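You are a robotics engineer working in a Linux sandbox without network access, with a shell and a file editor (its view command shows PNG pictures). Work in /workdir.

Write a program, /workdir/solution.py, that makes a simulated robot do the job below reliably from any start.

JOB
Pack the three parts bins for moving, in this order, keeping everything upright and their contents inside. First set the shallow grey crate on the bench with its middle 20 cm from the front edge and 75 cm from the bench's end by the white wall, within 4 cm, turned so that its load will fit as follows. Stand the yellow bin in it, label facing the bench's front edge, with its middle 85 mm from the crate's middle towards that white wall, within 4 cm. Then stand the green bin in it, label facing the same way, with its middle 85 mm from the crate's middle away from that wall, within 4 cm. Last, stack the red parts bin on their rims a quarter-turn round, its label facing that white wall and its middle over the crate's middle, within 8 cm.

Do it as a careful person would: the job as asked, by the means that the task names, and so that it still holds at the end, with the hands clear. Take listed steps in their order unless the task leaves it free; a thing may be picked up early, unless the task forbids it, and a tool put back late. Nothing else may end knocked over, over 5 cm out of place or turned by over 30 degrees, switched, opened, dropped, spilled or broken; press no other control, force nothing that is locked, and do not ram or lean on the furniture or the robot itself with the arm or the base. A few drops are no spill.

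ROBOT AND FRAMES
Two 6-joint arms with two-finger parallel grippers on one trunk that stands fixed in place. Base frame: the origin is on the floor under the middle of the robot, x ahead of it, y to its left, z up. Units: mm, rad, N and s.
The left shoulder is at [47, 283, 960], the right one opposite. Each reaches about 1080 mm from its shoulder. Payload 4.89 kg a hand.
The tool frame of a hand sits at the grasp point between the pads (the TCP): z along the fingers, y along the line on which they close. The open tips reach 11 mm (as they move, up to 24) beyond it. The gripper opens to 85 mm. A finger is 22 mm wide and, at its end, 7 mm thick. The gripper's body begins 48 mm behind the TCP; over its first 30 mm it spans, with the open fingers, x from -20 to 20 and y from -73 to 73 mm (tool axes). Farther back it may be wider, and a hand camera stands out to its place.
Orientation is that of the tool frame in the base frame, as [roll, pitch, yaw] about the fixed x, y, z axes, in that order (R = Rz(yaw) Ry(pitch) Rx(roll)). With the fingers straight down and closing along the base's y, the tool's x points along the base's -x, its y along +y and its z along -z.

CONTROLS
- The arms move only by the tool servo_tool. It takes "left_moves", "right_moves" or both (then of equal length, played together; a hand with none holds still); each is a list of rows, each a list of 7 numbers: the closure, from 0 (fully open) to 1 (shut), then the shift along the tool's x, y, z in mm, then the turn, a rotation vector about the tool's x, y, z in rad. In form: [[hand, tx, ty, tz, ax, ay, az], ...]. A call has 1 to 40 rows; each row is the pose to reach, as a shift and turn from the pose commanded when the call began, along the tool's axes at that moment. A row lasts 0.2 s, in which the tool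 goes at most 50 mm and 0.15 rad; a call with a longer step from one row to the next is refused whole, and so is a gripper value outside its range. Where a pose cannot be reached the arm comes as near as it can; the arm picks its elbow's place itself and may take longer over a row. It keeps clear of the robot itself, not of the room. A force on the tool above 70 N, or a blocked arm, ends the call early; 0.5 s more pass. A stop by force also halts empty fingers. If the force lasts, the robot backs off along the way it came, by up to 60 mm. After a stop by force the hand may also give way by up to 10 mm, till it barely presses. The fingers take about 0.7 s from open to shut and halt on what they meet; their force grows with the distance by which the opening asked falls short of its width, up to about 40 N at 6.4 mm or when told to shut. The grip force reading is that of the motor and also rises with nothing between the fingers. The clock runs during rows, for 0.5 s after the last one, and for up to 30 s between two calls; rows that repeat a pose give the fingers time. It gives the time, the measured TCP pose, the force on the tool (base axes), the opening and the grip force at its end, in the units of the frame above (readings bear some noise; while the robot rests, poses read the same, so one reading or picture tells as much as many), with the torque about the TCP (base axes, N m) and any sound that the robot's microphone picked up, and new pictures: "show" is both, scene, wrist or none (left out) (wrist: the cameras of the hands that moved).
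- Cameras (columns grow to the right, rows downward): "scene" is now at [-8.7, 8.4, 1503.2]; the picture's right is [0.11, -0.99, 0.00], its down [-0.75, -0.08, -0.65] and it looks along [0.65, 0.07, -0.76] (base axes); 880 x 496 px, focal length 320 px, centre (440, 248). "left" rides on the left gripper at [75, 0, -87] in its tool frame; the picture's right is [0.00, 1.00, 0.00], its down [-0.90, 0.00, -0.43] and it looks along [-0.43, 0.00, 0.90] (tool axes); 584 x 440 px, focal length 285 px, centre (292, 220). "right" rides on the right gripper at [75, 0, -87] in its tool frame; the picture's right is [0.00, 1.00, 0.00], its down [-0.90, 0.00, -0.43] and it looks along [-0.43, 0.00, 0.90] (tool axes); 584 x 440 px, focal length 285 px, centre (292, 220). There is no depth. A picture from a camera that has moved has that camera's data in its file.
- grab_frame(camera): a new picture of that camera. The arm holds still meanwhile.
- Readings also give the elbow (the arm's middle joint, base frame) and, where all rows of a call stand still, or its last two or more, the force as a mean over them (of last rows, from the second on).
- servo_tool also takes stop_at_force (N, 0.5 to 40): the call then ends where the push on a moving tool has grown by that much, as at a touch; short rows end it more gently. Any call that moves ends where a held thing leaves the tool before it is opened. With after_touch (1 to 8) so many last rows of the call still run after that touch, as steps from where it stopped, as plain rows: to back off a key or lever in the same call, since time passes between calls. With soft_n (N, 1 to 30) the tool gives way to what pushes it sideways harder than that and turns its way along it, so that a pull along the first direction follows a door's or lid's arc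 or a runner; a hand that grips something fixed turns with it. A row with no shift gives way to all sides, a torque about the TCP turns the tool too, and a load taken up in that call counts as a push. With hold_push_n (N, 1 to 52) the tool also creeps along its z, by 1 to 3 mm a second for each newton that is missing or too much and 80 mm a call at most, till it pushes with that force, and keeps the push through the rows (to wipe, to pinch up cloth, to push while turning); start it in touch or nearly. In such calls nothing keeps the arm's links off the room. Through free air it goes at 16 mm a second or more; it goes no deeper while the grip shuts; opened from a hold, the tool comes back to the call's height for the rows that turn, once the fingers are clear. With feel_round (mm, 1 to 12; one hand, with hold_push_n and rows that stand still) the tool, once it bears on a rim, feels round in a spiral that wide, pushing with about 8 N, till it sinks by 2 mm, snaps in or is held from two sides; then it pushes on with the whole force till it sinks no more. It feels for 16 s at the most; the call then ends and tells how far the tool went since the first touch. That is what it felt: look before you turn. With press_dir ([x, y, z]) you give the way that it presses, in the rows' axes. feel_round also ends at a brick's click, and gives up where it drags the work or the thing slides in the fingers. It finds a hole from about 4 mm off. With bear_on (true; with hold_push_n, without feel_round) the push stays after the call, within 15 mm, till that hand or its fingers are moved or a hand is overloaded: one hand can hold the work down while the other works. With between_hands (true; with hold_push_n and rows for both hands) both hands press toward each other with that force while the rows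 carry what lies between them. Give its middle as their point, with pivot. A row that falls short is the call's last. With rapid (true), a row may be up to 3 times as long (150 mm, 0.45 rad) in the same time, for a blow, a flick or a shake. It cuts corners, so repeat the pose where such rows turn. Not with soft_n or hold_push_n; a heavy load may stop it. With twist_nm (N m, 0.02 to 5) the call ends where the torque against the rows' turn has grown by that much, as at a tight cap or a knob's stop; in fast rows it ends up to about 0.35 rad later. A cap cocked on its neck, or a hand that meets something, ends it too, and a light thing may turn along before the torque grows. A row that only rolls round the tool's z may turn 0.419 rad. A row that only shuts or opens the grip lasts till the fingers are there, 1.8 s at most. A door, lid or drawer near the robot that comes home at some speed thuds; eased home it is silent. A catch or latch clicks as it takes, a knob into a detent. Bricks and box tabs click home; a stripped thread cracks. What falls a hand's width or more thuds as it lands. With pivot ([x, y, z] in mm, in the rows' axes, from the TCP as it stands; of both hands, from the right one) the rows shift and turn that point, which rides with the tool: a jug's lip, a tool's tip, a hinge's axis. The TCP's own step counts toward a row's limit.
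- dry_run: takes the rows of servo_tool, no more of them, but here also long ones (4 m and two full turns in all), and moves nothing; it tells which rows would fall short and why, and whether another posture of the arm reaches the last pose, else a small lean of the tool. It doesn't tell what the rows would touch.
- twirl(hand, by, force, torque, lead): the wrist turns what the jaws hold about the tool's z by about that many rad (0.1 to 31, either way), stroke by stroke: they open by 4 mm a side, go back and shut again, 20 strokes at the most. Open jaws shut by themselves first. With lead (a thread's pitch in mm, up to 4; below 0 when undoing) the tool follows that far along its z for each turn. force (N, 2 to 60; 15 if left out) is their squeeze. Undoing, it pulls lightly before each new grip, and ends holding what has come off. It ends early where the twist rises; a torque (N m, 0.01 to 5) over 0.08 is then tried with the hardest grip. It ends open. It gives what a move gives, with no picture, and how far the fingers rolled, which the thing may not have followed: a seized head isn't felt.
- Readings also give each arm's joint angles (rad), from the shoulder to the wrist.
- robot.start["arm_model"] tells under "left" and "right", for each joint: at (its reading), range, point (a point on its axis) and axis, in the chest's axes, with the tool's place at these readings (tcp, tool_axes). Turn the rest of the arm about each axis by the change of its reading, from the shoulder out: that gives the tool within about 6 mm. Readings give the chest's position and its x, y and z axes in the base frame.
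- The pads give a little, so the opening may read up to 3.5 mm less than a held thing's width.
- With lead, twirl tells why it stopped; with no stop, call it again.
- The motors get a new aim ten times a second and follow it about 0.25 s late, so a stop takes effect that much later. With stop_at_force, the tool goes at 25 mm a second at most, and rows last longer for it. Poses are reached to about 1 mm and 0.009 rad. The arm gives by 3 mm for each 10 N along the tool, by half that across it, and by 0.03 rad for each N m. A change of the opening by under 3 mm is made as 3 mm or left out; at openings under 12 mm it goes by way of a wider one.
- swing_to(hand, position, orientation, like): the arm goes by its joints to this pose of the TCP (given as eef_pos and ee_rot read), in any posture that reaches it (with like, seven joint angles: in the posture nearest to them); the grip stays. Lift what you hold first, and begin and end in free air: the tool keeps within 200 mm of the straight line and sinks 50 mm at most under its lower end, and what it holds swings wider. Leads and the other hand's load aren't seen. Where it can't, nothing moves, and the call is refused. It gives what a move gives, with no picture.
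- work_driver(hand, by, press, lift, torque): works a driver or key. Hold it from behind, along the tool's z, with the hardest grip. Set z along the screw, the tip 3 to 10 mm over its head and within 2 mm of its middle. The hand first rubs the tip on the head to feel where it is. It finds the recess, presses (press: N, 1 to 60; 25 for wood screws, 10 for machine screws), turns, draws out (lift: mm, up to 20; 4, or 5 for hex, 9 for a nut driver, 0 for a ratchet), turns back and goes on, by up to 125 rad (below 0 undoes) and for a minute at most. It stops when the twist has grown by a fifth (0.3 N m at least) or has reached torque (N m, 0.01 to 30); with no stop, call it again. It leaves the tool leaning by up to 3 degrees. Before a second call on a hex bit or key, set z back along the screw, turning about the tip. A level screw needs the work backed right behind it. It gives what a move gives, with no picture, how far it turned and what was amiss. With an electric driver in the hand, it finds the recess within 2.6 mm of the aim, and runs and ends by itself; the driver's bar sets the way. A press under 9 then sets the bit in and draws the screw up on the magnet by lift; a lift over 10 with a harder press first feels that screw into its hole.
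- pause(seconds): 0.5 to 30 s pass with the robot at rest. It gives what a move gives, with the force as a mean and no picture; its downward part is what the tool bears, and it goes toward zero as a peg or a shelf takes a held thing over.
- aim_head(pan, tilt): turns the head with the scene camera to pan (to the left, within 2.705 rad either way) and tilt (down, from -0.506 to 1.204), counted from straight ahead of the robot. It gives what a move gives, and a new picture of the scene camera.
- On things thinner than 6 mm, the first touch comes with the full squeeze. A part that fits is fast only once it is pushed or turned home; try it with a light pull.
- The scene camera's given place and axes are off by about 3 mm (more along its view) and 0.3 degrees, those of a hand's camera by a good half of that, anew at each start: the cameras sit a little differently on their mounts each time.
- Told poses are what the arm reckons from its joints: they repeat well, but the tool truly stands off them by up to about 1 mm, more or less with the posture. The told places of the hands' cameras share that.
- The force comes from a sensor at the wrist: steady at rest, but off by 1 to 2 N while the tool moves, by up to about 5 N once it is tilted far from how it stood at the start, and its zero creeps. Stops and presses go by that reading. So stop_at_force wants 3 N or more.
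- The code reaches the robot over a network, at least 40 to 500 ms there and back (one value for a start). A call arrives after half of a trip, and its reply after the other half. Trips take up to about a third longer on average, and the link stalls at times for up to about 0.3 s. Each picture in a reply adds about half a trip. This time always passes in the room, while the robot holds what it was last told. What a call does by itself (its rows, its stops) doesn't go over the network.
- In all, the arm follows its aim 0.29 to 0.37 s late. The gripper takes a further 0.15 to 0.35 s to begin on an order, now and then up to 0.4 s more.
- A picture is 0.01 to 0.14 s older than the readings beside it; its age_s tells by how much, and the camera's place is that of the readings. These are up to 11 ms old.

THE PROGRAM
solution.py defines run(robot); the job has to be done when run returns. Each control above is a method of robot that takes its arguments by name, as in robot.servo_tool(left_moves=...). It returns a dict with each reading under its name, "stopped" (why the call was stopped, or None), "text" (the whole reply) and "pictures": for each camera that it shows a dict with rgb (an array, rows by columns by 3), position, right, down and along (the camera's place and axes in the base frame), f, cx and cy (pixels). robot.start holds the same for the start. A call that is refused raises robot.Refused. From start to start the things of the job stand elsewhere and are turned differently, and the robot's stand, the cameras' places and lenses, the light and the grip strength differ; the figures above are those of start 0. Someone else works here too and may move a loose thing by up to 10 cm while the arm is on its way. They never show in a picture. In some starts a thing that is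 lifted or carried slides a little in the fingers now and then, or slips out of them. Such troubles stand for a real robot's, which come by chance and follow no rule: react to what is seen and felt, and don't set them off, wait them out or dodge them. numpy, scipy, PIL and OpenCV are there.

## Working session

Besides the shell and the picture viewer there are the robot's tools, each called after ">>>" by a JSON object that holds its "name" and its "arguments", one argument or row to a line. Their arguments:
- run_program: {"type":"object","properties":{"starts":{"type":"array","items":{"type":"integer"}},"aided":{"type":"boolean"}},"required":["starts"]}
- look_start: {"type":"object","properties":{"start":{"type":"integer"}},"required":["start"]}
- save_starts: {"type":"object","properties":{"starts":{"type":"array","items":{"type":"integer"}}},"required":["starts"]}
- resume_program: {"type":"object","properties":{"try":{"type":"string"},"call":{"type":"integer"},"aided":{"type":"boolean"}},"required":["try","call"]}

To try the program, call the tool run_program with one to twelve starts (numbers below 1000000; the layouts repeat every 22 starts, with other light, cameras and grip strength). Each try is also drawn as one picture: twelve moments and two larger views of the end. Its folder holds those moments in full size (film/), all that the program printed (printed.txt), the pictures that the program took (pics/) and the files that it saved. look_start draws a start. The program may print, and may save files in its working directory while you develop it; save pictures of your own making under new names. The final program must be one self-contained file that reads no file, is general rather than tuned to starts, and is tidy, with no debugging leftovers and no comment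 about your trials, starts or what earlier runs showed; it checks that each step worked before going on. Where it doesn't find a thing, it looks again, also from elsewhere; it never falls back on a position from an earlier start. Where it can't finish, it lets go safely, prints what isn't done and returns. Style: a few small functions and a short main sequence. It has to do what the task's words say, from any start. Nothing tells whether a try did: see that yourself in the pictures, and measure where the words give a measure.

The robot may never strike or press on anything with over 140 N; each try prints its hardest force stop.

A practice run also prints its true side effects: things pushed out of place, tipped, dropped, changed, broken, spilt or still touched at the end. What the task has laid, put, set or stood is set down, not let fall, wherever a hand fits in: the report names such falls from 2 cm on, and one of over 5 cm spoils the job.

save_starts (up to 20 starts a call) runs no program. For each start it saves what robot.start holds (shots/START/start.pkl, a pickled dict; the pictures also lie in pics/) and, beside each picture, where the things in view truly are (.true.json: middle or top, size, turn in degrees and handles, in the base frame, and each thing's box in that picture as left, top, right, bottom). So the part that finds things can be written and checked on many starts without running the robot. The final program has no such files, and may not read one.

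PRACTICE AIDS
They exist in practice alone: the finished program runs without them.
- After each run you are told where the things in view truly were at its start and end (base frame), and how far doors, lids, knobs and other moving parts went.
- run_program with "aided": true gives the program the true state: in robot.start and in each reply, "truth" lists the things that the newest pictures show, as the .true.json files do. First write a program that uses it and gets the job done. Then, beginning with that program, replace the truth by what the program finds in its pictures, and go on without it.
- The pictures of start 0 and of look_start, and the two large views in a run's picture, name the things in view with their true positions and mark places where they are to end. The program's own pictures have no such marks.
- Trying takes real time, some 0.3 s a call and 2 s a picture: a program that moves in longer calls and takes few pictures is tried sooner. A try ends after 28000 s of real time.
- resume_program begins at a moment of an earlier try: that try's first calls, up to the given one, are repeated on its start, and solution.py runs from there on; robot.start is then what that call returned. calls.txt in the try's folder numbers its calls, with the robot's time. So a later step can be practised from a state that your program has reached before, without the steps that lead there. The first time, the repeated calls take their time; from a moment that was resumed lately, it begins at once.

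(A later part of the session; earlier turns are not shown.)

View /workdir/view/grid0.png

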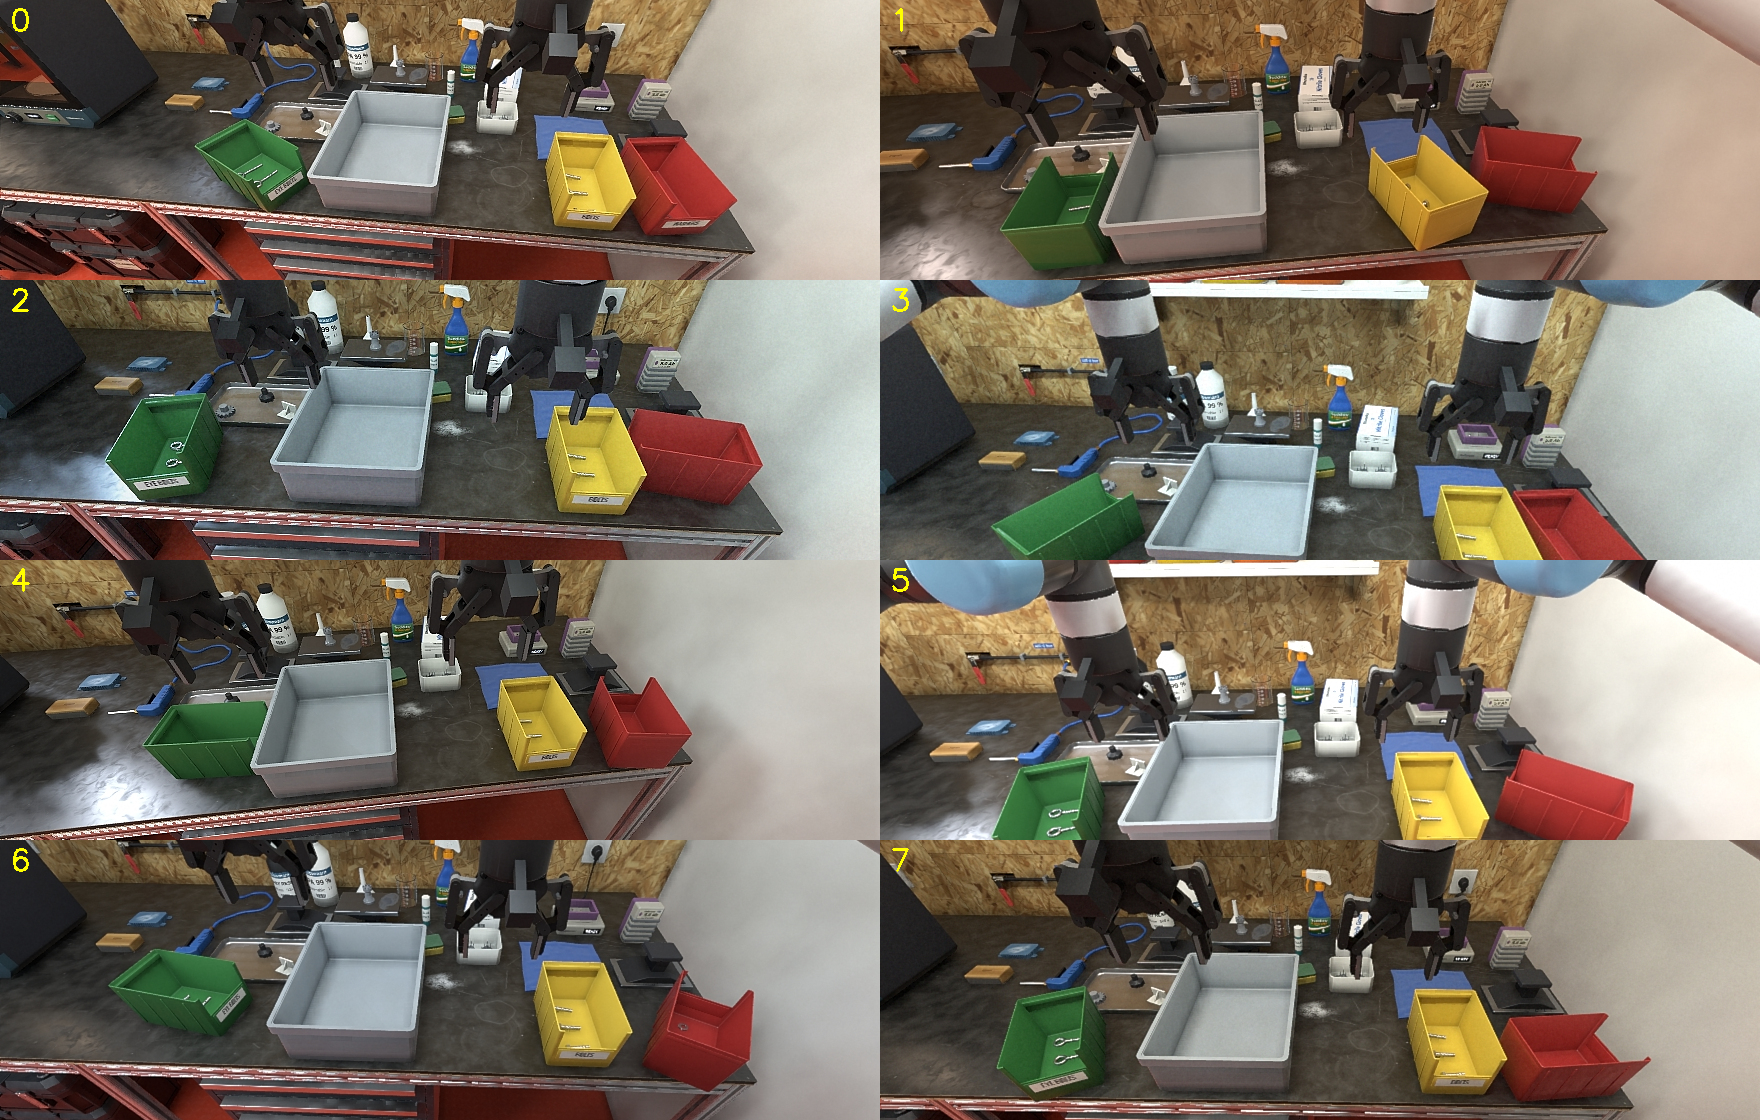

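View /workdir/view/grid1.png

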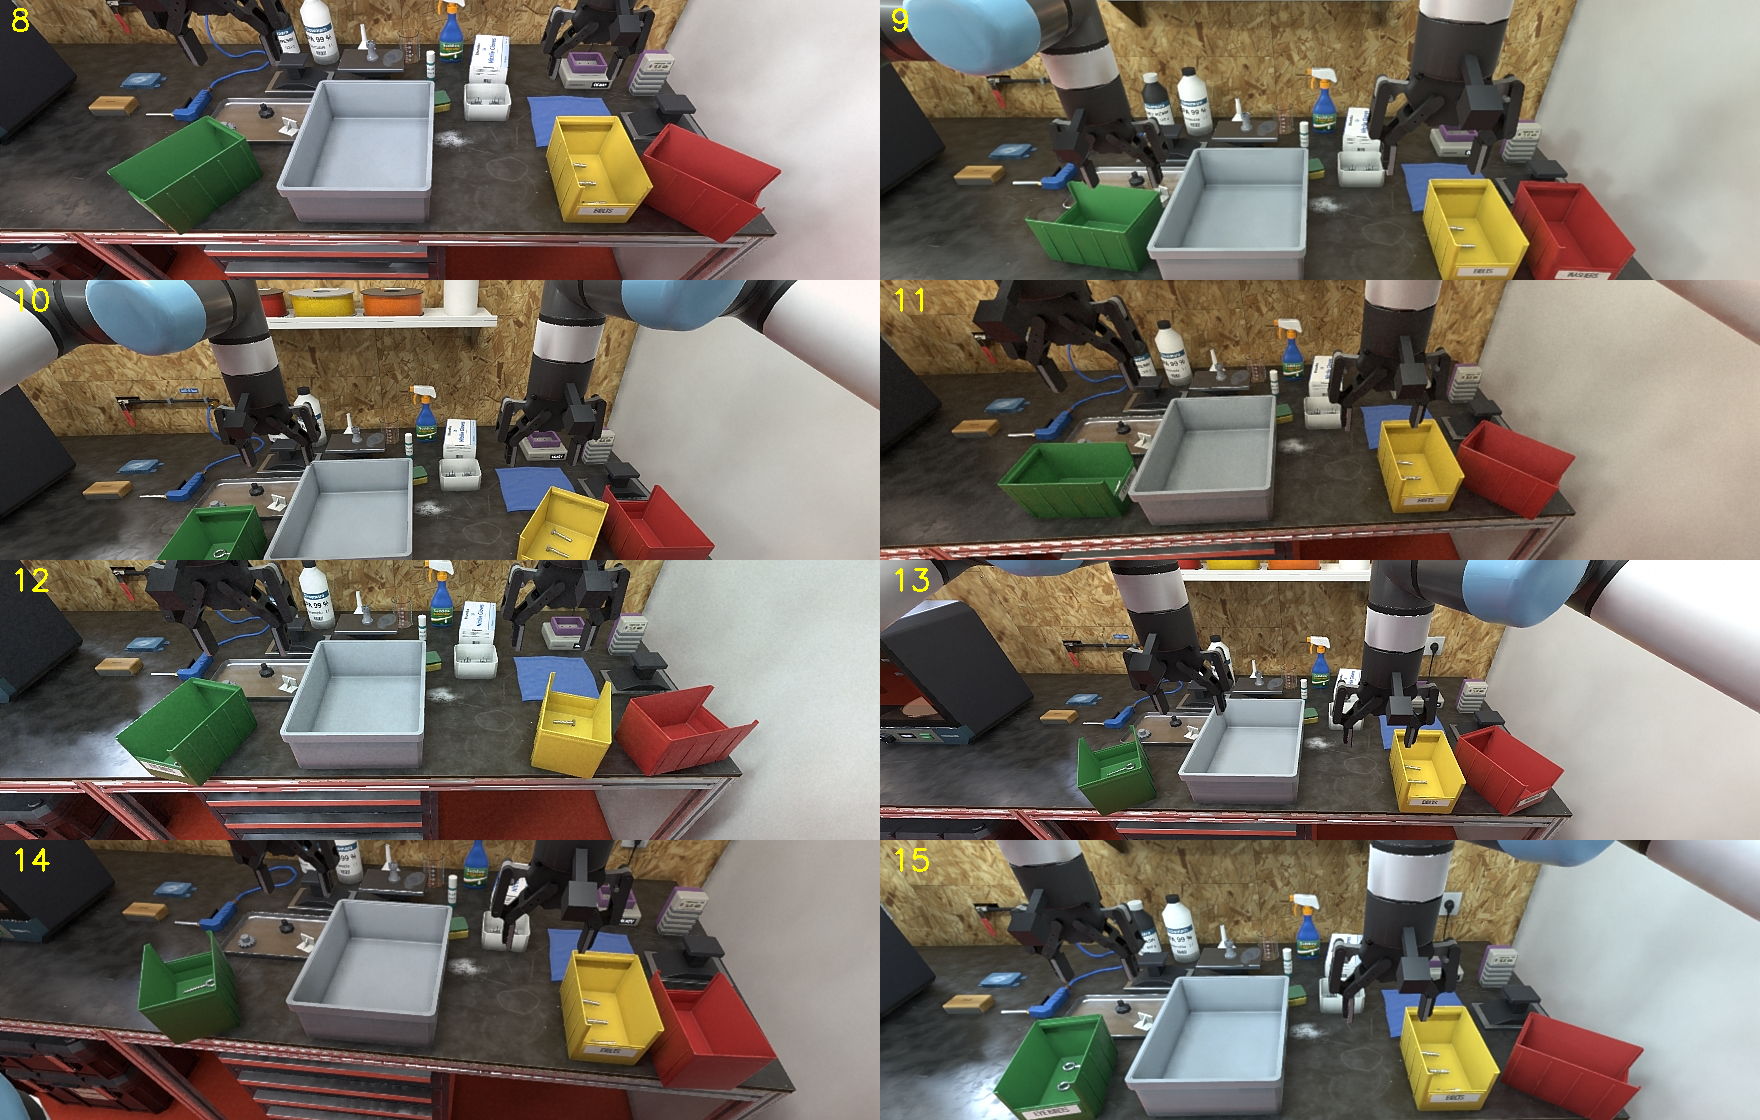

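```bash
cd /workdir; python3 -c "
import pickle,numpy as np,cv2,json
ims=[]
for s,k in [(2,0),(2,1),(2,2),(1,0),(1,2),(12,0),(12,2),(6,1),(7,2),(15,2),(8,1),(9,1)]:
    d=pickle.load(open(f'shots/{s}/start.pkl','rb'))
    t=[x for x in json.load(open(f'shots/{s}/pics/000_scene.true.json'))['things'] if x['name']=='parts bin'][k]
    b=t['box'];cx=(b[0]+b[2])//2;cy=(b[1]+b[3])//2
    im=d['pictures']['scene']['rgb'][cy-65:cy+65,cx-75:cx+75]
    ims.append(cv2.resize(im,None,fx=3,fy=3,interpolation=cv2.INTER_CUBIC))
g=np.vstack([np.hstack(ims[4*i:4*i+4]) for i in range(3)])
cv2.imwrite('view/a.png',g[...,::-1])
"
```

```text
(no output)
```

View /workdir/view/a.png

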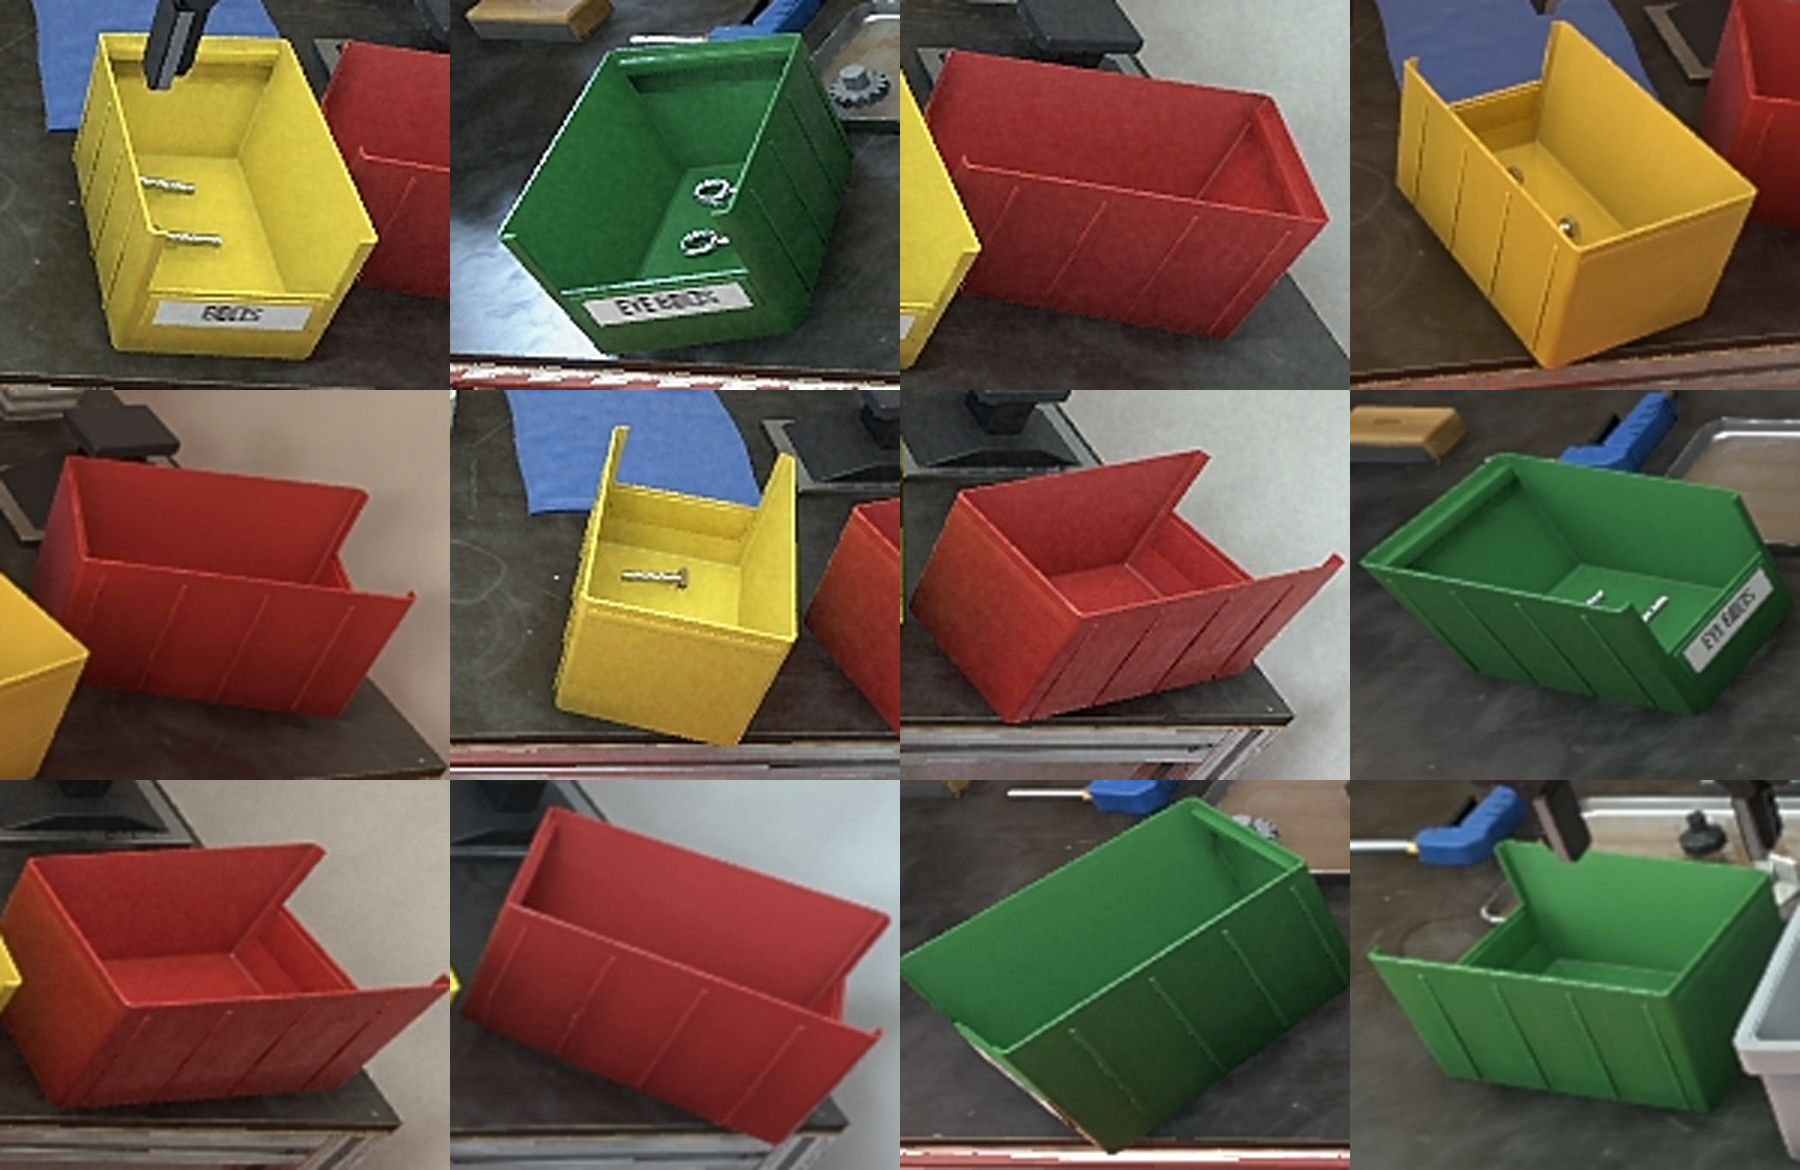

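```bash
mkdir -p /workdir/dev; cd /workdir/dev; cat > lib0.py <<'EOF'
import numpy as np, cv2, pickle, math
from scipy.spatial.transform import Rotation as Rot

def down(yaw):
    """fingers straight down; yaw=0: closing along base y, camera on the robot's side"""
    return Rot.from_euler('z', yaw).as_matrix() @ np.diag([-1., 1., -1.])

class Bot:
    def __init__(s, robot):
        s.r = robot; s.last = robot.start; s.grip = {'left': 0., 'right': 0.}; s.n = 0
    def pose(s, h):
        return np.array(s.last[h + '_eef_pos']), Rot.from_euler('xyz', s.last[h + '_ee_rot']).as_matrix()
    def rows(s, h, p, R, n):
        p0, R0 = s.pose(h)
        d = R0.T @ (np.array(p) - p0); w = Rot.from_matrix(R0.T @ R).as_rotvec()
        return [[s.grip[h], *(d * k / n), *(w * k / n)] for k in range(1, n + 1)]
    def move(s, goals, step=40., turn=.12, **kw):
        n = 1
        for h, (p, R) in goals.items():
            p0, R0 = s.pose(h)
            n = max(n, math.ceil(np.linalg.norm(p - p0) / step), math.ceil(Rot.from_matrix(R0.T @ R).magnitude() / turn))
        s.last = s.r.servo_tool(**{h + '_moves': s.rows(h, p, R, n) for h, (p, R) in goals.items()}, **kw)
        if s.last['stopped']: print('STOPPED', s.last['stopped'])
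        return s.last
    def jaws(s, hands, c, n=1):
        for h in hands: s.grip[h] = c
        s.last = s.r.servo_tool(**{h + '_moves': [[c, 0, 0, 0, 0, 0, 0]] * n for h in hands})
        return s.last
    def tell(s, tag, h):
        l = s.last
        print(tag, 't', l['time'], l[h + '_eef_pos'], l[h + '_ee_rot'], 'F', l[h + '_ft_force'], 'M', l[h + '_moment'], 'w', l[h + '_gripper_width'], l[h + '_gripper_force'])
    def snap(s, cam):
        r = s.r.grab_frame(camera=cam)
        return r
EOF
cat > exp1.py <<'EOF'

def run(robot):
    b = Bot(robot)
    print(robot.start['truth'])
    A = np.array
    b.move({'left': (A([560., 420, 1150]), down(0)), 'right': (A([600., -300, 1150]), down(0))}, show='both')
    print(b.last['text']); print(b.last.keys())
    b.move({'left': (A([715., 382, 1050]), down(0)), 'right': (A([640., -227, 1050]), down(0))}, show='both')
    b.jaws(['left', 'right'], 0.6)
    b.tell('pre', 'right'); b.tell('pre', 'left')
    b.move({'right': (A([640., -227, 960]), down(0))}, stop_at_force=8, show='both')
    b.tell('down', 'right')
    b.jaws(['right'], 1.)
    b.tell('shut', 'right')
    b.move({'right': (A([640., -227, 1000]), down(0))}, step=15)
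    b.last = robot.pause(seconds=1); b.tell('lifted', 'right')
    r = b.snap('scene'); print(r.keys(), r['truth']); b.snap('right')
    b.move({'right': (A([640., -227, 950]), down(0))}, stop_at_force=5)
    b.tell('set', 'right')
    b.jaws(['right'], 0.6)
    b.move({'right': (A([640., -227, 1100]), down(0))})
    b.move({'left': (A([715., 382, 955]), down(0))}, stop_at_force=8, show='both')
    b.tell('down', 'left')
    b.jaws(['left'], 1.)
    b.tell('shut', 'left')
    for z in (965, 975, 995, 1015):
        b.move({'left': (A([715., 382, z]), down(0))}, step=15)
        b.last = robot.pause(seconds=1); b.tell('lifted', 'left')
        r = b.snap('scene'); print([t for t in r['truth']['things'] if 'crate' in t['name']] if isinstance(r['truth'], dict) else [t for t in r['truth'] if 'crate' in t['name']])
    b.snap('left')
    b.move({'left': (A([715., 382, 955]), down(0))}, step=10)
    b.jaws(['left'], 0.6)
    b.move({'left': (A([715., 382, 1100]), down(0))})
    robot.aim_head(pan=0, tilt=0.2)
    robot.aim_head(pan=-1.2, tilt=0.4)
    robot.aim_head(pan=1.2, tilt=0.4)
EOF
cat lib0.py exp1.py > ../solution.py
```

```text
(no output)
```

>>> {"name": "run_program", "arguments": {
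  "starts": [0],
  "aided": true
}}

```text
start 0: the program ran to its end; ended at 58 s after 33 calls; force stops 0; side effects: none; picture: runs/003_start0/film.png
truly, at the start (base frame, mm): shallow crate middle [715.0, 230.0, 911.0], turned -90.0 degrees; finishing end top [800.0, 100.0, 850.0], turned -90.0 degrees; parts bin middle [640.0, -300.0, 912.0], turned -90.0 degrees; parts bin middle [604.0, 581.0, 912.0], turned -28.0 degrees; parts bin middle [643.0, -504.0, 912.0], turned -81.0 degrees
truly, at the end (base frame, mm): shallow crate middle [715.0, 230.0, 911.0], turned -90.0 degrees; finishing end top [800.0, 100.0, 850.0], turned -90.0 degrees; parts bin middle [641.0, -300.0, 912.0], turned -90.0 degrees; parts bin middle [604.0, 581.0, 912.0], turned -28.0 degrees; parts bin middle [643.0, -504.0, 912.0], turned -81.0 degrees; bolt middle [641.0, -301.0, 863.0], turned -90.0 degrees; bolt middle [707.0, -293.0, 863.0], turned -98.0 degrees; bolt middle [575.0, -309.0, 863.0], turned -82.0 degrees; resin bracket middle [845.0, 490.0, 870.0], turned -114.0 degrees; eye bolt middle [580.0, 519.0, 858.0], turned -20.0 degrees; eye bolt middle [604.0, 581.0, 858.0], turned -28.0 degrees; steel drip tray middle [885.0, 580.0, 860.0], turned -90.0 degrees; resin knob middle [925.0, 580.0, 871.0], turned -78.0 degrees; microfibre cloth middle [902.0, -332.0, 853.0], its own corners [[782.0, -209.0, 853.0], [777.0, -443.0, 854.0], [1014.0, -450.0, 853.0], [1019.0, -216.0, 853.0]], 100% lying open; resin gear middle [845.0, 670.0, 867.0], turned -90.0 degrees; scrap tub middle [950.0, -80.0, 880.0], turned -90.0 degrees
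truly, parts that move: top drawer unit drawer slides from 0 (shut) to 375 (open) mm: 0 at the start, 0 to 0 on the way, 0 at the end
.0, 32.0, 8.0], 'yaw': -28.0, 'tilt': 0, 'foot_top_z': [854.0, 862.0]}, {'name': 'microfibre cloth', 'centre': [902.0, -332.0, 853.0], 'corners': [[1014.0, -450.0, 853.0], [1019.0, -216.0, 853.0], [782.0, -209.0, 853.0], [777.0, -443.0, 854.0]], 'top_z': 855.0, 'own_corners': [[782.0, -209.0, 853.0], [777.0, -443.0, 854.0], [1014.0, -450.0, 853.0], [1019.0, -216.0, 853.0]], 'lies_open': 1.0}, {'name': 'steel drip tray', 'centre': [885.0, 580.0, 860.0], 'size': [300.0, 200.0, 20.0], 'yaw': -90.0, 'tilt': 0, 'foot_top_z': [850.0, 870.0]}, {'name': 'eye bolt', 'centre': [628.0, 643.0, 858.0], 'size': [85.0, 32.0, 8.0], 'yaw': -36.0, 'tilt': 0, 'foot_top_z': [854.0, 862.0]}, {'name': 'resin knob', 'centre': [925.0, 580.0, 871.0], 'size': [42.0, 42.0, 34.0], 'yaw': -78.0, 'tilt': 0, 'foot_top_z': [854.0, 888.0]}, {'name': 'resin gear', 'centre': [845.0, 670.0, 867.0], 'size': [52.0, 52.0, 26.0], 'yaw': -90.0, 'tilt': 0, 'foot_top_z': [854.0, 880.0]}]
STOPPED stopped in row 2 (right hand): the force on the tool changed by as much as was asked; the commanded pose now lies on the row's line, as far along as the tool got
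set t 20.8 [640.4, -227.6, 960.5] [-3.128, 0.002, 3.141] F [0.3, -0.3, -1.7] M [0.02, 0.14, 0.04] w 2.8 35.2
down t 28.9 [715.3, 382.0, 955.1] [-3.142, 0.0, 3.141] F [0.0, 0.5, 0.1] M [-0.07, 0.02, 0.03] w 34.1 0.1
shut t 30.9 [715.3, 381.7, 955.2] [-3.133, 0.0, -3.141] F [-0.1, -0.9, 0.1] M [-0.41, -0.05, 0.01] w 10.5 40.2
lifted t 33.8 [714.9, 382.1, 963.0] [3.129, -0.001, 3.141] F [-0.3, 1.3, -4.7] M [0.01, 0.01, 0.02] w 10.5 40.0
[{'name': 'shallow crate', 'centre': [715.0, 232.0, 915.0], 'size': [314.0, 404.0, 122.0], 'yaw': -90.0, 'tilt': 2, 'foot_top_z': [850.0, 980.0]}]
lifted t 37.5 [715.1, 382.6, 976.0] [-3.14, 0.002, -3.142] F [-0.6, -0.3, -8.1] M [1.0, -0.16, -0.05] w 12.1 38.8
[{'name': 'shallow crate', 'centre': [715.0, 235.0, 921.0], 'size': [314.0, 404.0, 122.0], 'yaw': -90.0, 'tilt': 4, 'foot_top_z': [850.0, 993.0]}]
lifted t 41.0 [714.7, 382.2, 995.3] [-3.14, 0.004, 3.14] F [0.1, -0.1, -8.2] M [0.98, -0.01, 0.04] w 13.3 40.0
[{'name': 'shallow crate', 'centre': [714.0, 239.0, 931.0], 'size': [314.0, 404.0, 122.0], 'yaw': -90.0, 'tilt': 8, 'foot_top_z': [849.0, 1013.0]}]
lifted t 44.5 [714.9, 381.8, 1015.5] [-3.138, -0.002, -3.135] F [-0.4, 0.1, -8.4] M [1.0, -0.17, -0.02] w 13.9 40.2
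[{'name': 'shallow crate', 'centre': [715.0, 244.0, 941.0], 'size': [314.0, 404.0, 122.0], 'yaw': -90.0, 'tilt': 12, 'foot_top_z': [849.0, 1034.0]}]
```

```bash
cd /workdir/runs/003_start0; ls . pics film; cut -c1-400 printed.txt | head -60; cat calls.txt
```

```text
.:
calls.txt
film
film.png
pics
printed.txt
solution.py

film:
00_0s.png
01_3s.png
02_12s.png
03_17s.png
04_22s.png
05_29s.png
06_38s.png
07_41s.png
08_51s.png
09_52s.png
10_57s.png
11_58s.png

pics:
000_left.json
000_left.png
000_right.json
000_right.png
000_scene.json
000_scene.png
001_left.json
001_left.png
001_right.json
001_right.png
001_scene.json
001_scene.png
002_left.json
002_left.png
002_right.json
002_right.png
002_scene.json
002_scene.png
004_right.json
004_right.png
004_scene.json
004_scene.png
009_scene.json
009_scene.png
010_right.json
010_right.png
015_left.json
015_left.png
015_scene.json
015_scene.png
019_scene.json
019_scene.png
022_scene.json
022_scene.png
025_scene.json
025_scene.png
028_scene.json
028_scene.png
029_left.json
029_left.png
034_scene.json
034_scene.png
035_scene.json
035_scene.png
036_scene.json
036_scene.png
[{'name': 'shallow crate', 'centre': [715.0, 230.0, 911.0], 'size': [314.0, 404.0, 122.0], 'yaw': -90.0, 'tilt': 0, 'foot_top_z': [850.0, 972.0]}, {'name': 'finishing end', 'top': [800.0, 100.0, 850.0], 'size': [1540.0, 560.0], 'yaw': -90.0}, {'name': 'parts bin', 'centre': [640.0, -300.0, 912.0], 'size': [150.0, 235.0, 125.0], 'yaw': -90.0, 'tilt': 0, 'foot_top_z': [850.0, 975.0], 'handles': [[52
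time: 2.6
left_eef_pos: [559.9, 420.0, 1150.3]
left_ee_rot: [-3.14, -0.002, 3.141]
left_ft_force: [0.1, 0.1, -0.1]
left_moment: [0.0, 0.01, 0.02]
left_gripper_width: 85.2
left_gripper_force: 0.0
left_joint angles: [-0.272, -0.024, 0.0, 1.574, 1.55, 1.569, -0.272]
left_elbow: [51.9, 411.0, 1384.9]
right_eef_pos: [600.2, -300.7, 1150.3]
right_ee_rot: [3.14, -0.004, -3.142]
right_ft_force: [-0.4, 0.5, 0.5]
right_moment: [-0.09, -0.06, 0.0]
right_gripper_width: 85.2
right_gripper_force: 0.2
right_joint angles: [-0.028, 0.108, 0.0, 1.436, 1.541, 1.571, -0.028]
right_elbow: [106.0, -413.9, 1383.1]
left joints allow a turn about the tool's z of: [2.793, -3.316]
right joints allow a turn about the tool's z of: [2.967, -2.967]
chest position: [0.2, -0.1, 959.9]
chest axes: [[1.0, 0.0, -0.0001], [0.0, 1.0, 0.0], [0.0001, 0.0, 1.0]]
head pan, tilt: [0.108, 0.859]
dict_keys(['stopped', 'text', 'time', 'left_eef_pos', 'left_ee_rot', 'left_ft_force', 'left_moment', 'left_gripper_width', 'left_gripper_force', 'left_joint angles', 'left_elbow', 'right_eef_pos', 'right_ee_rot', 'right_ft_force', 'right_moment', 'right_gripper_width', 'right_gripper_force', 'right_joint angles', 'right_elbow', "left joints allow a turn about the tool's z of", "right joints allow 
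pre t 7.2 [640.4, -226.3, 1049.5] [-3.14, 0.001, 3.142] F [-0.1, -0.9, 0.4] M [0.12, 0.0, -0.01] w 34.1 0.0
pre t 7.2 [715.5, 383.0, 1050.3] [-3.142, 0.0, 3.141] F [0.4, 0.1, -0.1] M [-0.04, 0.02, 0.01] w 34.1 0.2
down t 11.8 [640.0, -227.0, 959.9] [-3.14, 0.001, 3.142] F [-0.1, -0.2, 1.1] M [0.04, -0.02, 0.01] w 34.1 0.0
shut t 13.9 [640.0, -227.1, 960.0] [-3.131, 0.004, -3.142] F [1.8, 0.5, 1.7] M [-0.37, 0.59, 0.06] w 2.8 35.5
lifted t 17.2 [639.6, -227.6, 1000.5] [3.126, 0.002, 3.139] F [0.0, -0.6, -5.0] M [0.42, 0.01, -0.01] w 2.8 35.5
dict_keys(['stopped', 'text', 'taken', 'truth', 'pictures']) [{'name': 'shallow crate', 'centre': [715.0, 230.0, 911.0], 'size': [314.0, 404.0, 122.0], 'yaw': -90.0, 'tilt': 0, 'foot_top_z': [850.0, 972.0]}, {'name': 'finishing end', 'top': [800.0, 100.0, 850.0], 'size': [1540.0, 560.0], 'yaw': -90.0}, {'name': 'parts bin', 'centre': [639.0, -299.0, 949.0], 'size': [150.0, 235.0, 125.0], 'yaw': -9
STOPPED stopped in row 2 (right hand): the force on the tool changed by as much as was asked; the commanded pose now lies on the row's line, as far along as the tool got
set t 20.8 [640.4, -227.6, 960.5] [-3.128, 0.002, 3.141] F [0.3, -0.3, -1.7] M [0.02, 0.14, 0.04] w 2.8 35.2
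down t 28.9 [715.3, 382.0, 955.1] [-3.142, 0.0, 3.141] F [0.0, 0.5, 0.1] M [-0.07, 0.02, 0.03] w 34.1 0.1
shut t 30.9 [715.3, 381.7, 955.2] [-3.133, 0.0, -3.141] F [-0.1, -0.9, 0.1] M [-0.41, -0.05, 0.01] w 10.5 40.2
lifted t 33.8 [714.9, 382.1, 963.0] [3.129, -0.001, 3.141] F [-0.3, 1.3, -4.7] M [0.01, 0.01, 0.02] w 10.5 40.0
[{'name': 'shallow crate', 'centre': [715.0, 232.0, 915.0], 'size': [314.0, 404.0, 122.0], 'yaw': -90.0, 'tilt': 2, 'foot_top_z': [850.0, 980.0]}]
lifted t 37.5 [715.1, 382.6, 976.0] [-3.14, 0.002, -3.142] F [-0.6, -0.3, -8.1] M [1.0, -0.16, -0.05] w 12.1 38.8
[{'name': 'shallow crate', 'centre': [715.0, 235.0, 921.0], 'size': [314.0, 404.0, 122.0], 'yaw': -90.0, 'tilt': 4, 'foot_top_z': [850.0, 993.0]}]
lifted t 41.0 [714.7, 382.2, 995.3] [-3.14, 0.004, 3.14] F [0.1, -0.1, -8.2] M [0.98, -0.01, 0.04] w 13.3 40.0
[{'name': 'shallow crate', 'centre': [714.0, 239.0, 931.0], 'size': [314.0, 404.0, 122.0], 'yaw': -90.0, 'tilt': 8, 'foot_top_z': [849.0, 1013.0]}]
lifted t 44.5 [714.9, 381.8, 1015.5] [-3.138, -0.002, -3.135] F [-0.4, 0.1, -8.4] M [1.0, -0.17, -0.02] w 13.9 40.2
[{'name': 'shallow crate', 'centre': [715.0, 244.0, 941.0], 'size': [314.0, 404.0, 122.0], 'yaw': -90.0, 'tilt': 12, 'foot_top_z': [849.0, 1034.0]}]
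1 2.6 s servo_tool
2 4.9 s servo_tool
3 7.2 s servo_tool
4 11.8 s servo_tool
5 13.9 s servo_tool
6 15.4 s servo_tool
7 17.2 s pause
8 17.5 s grab_frame
9 17.8 s grab_frame
10 20.8 s servo_tool
11 22.5 s servo_tool
12 24.2 s servo_tool
13 28.9 s servo_tool
14 30.9 s servo_tool
15 32.0 s servo_tool
16 33.8 s pause
17 34.1 s grab_frame
18 35.7 s servo_tool
19 37.5 s pause
20 37.7 s grab_frame
21 39.2 s servo_tool
22 41.0 s pause
23 41.2 s grab_frame
24 42.7 s servo_tool
25 44.5 s pause
26 44.7 s grab_frame
27 45.1 s grab_frame
28 47.5 s servo_tool
29 49.0 s servo_tool
30 50.7 s servo_tool
31 52.4 s aim_head
32 54.5 s aim_head
33 57.5 s aim_head
```

View /workdir/runs/003_start0/film.png

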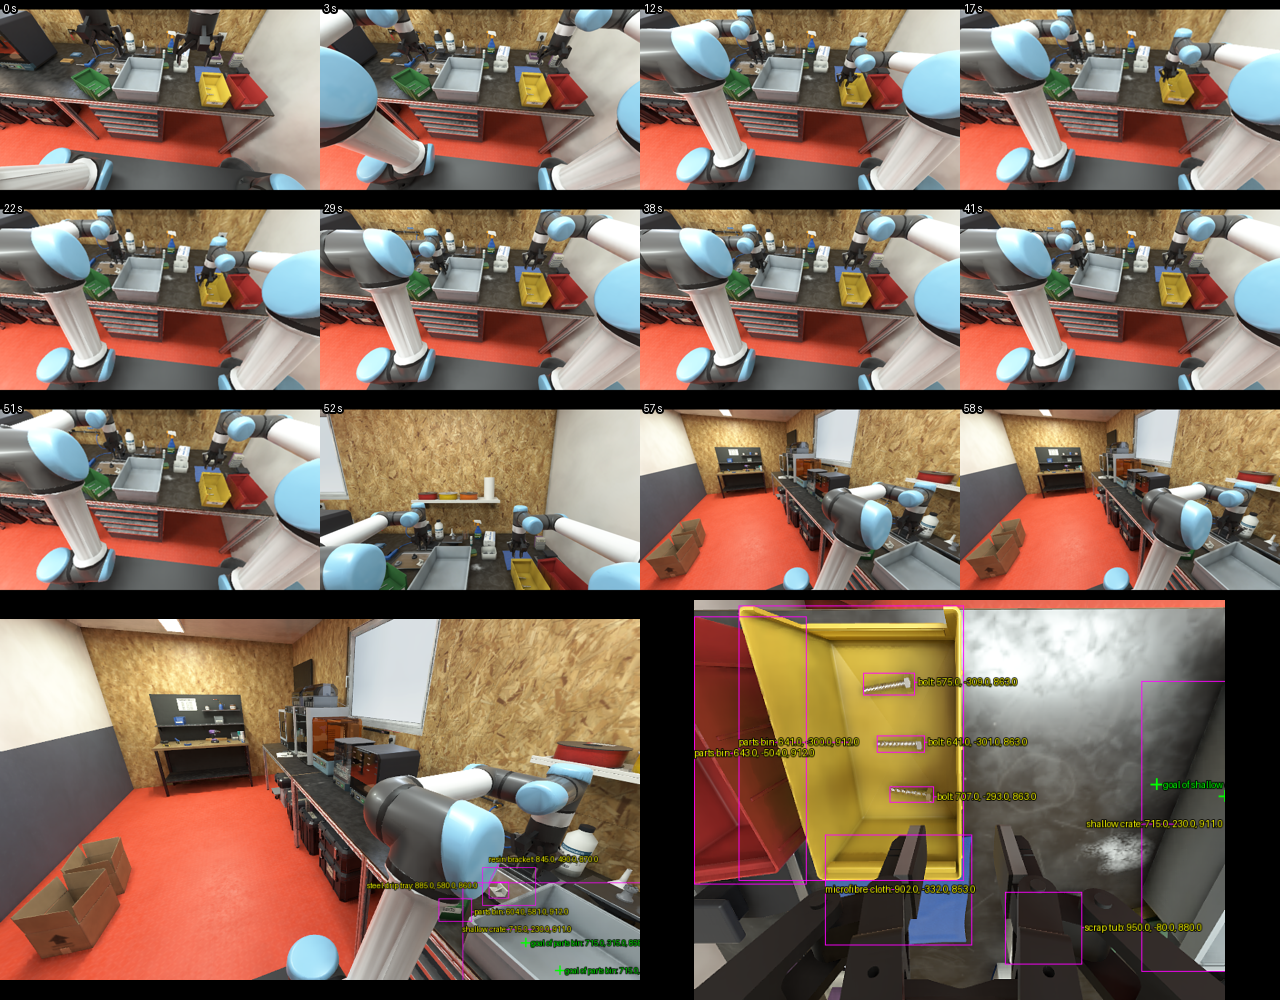

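```bash
cd /workdir/runs/003_start0/pics; python3 -c "
import cv2,numpy as np
n=['001_left','001_right','002_left','002_right','015_left','010_right']
ims=[cv2.imread(x+'.png') for x in n]
g=np.vstack([np.hstack(ims[:3]),np.hstack(ims[3:])])
cv2.imwrite('/workdir/view/a.png',g)
"
```

```text
(no output)
```

View /workdir/view/a.png

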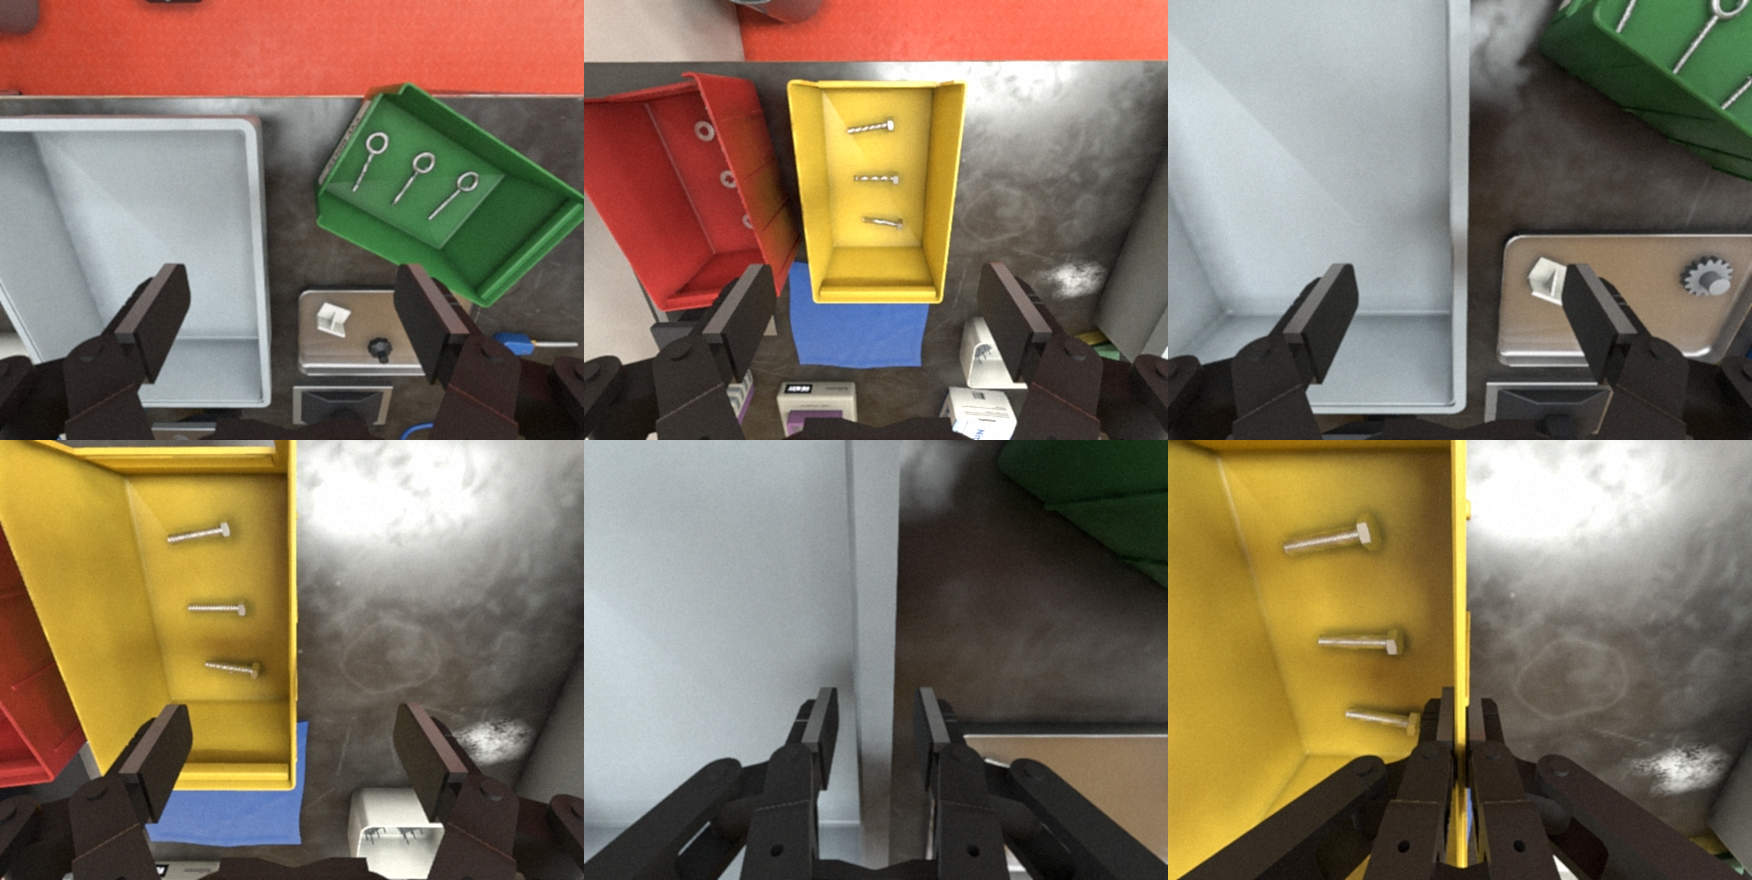

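```bash
cd /workdir/runs/003_start0/pics; python3 -c "
import cv2,numpy as np
n=['034_scene','035_scene']
ims=[cv2.imread(x+'.png') for x in n]
cv2.imwrite('/workdir/view/a.png',np.hstack(ims))
import json
def rect(f,z,x0,x1,y0,y1,s):
    c=json.load(open(f+'.json')); im=cv2.imread(f+'.png')
    X,Y=np.meshgrid(np.arange(x1,x0,-s),np.arange(y1,y0,-s),indexing='ij')
    P=np.stack([X,Y,X*0+z],-1)-c['position']
    d=P@c['along']; u=c['cx']+c['f']*(P@c['right'])/d-.5; v=c['cy']+c['f']*(P@c['down'])/d-.5
    o=cv2.remap(im,u.astype('f4'),v.astype('f4'),cv2.INTER_LINEAR)
    for y in range(int(y0//100*100),int(y1),100):
        cv2.line(o,(int((y1-y)/s),0),(int((y1-y)/s),15),(0,255,0)); cv2.putText(o,str(y),(int((y1-y)/s),28),0,.4,(0,255,0))
    for x in range(int(x0//100*100),int(x1),100):
        cv2.line(o,(0,int((x1-x)/s)),(15,int((x1-x)/s)),(0,255,0)); cv2.putText(o,str(x),(18,int((x1-x)/s)),0,.4,(0,255,0))
    return o
a=rect('/workdir/shots/0/pics/000_scene',850,350,1350,-950,900,2)
b=rect('/workdir/shots/0/pics/000_scene',0,350,1350,-950,900,2)
cv2.imwrite('/workdir/view/b.png',np.hstack([a,b]))
"
```

```text
(no output)
```

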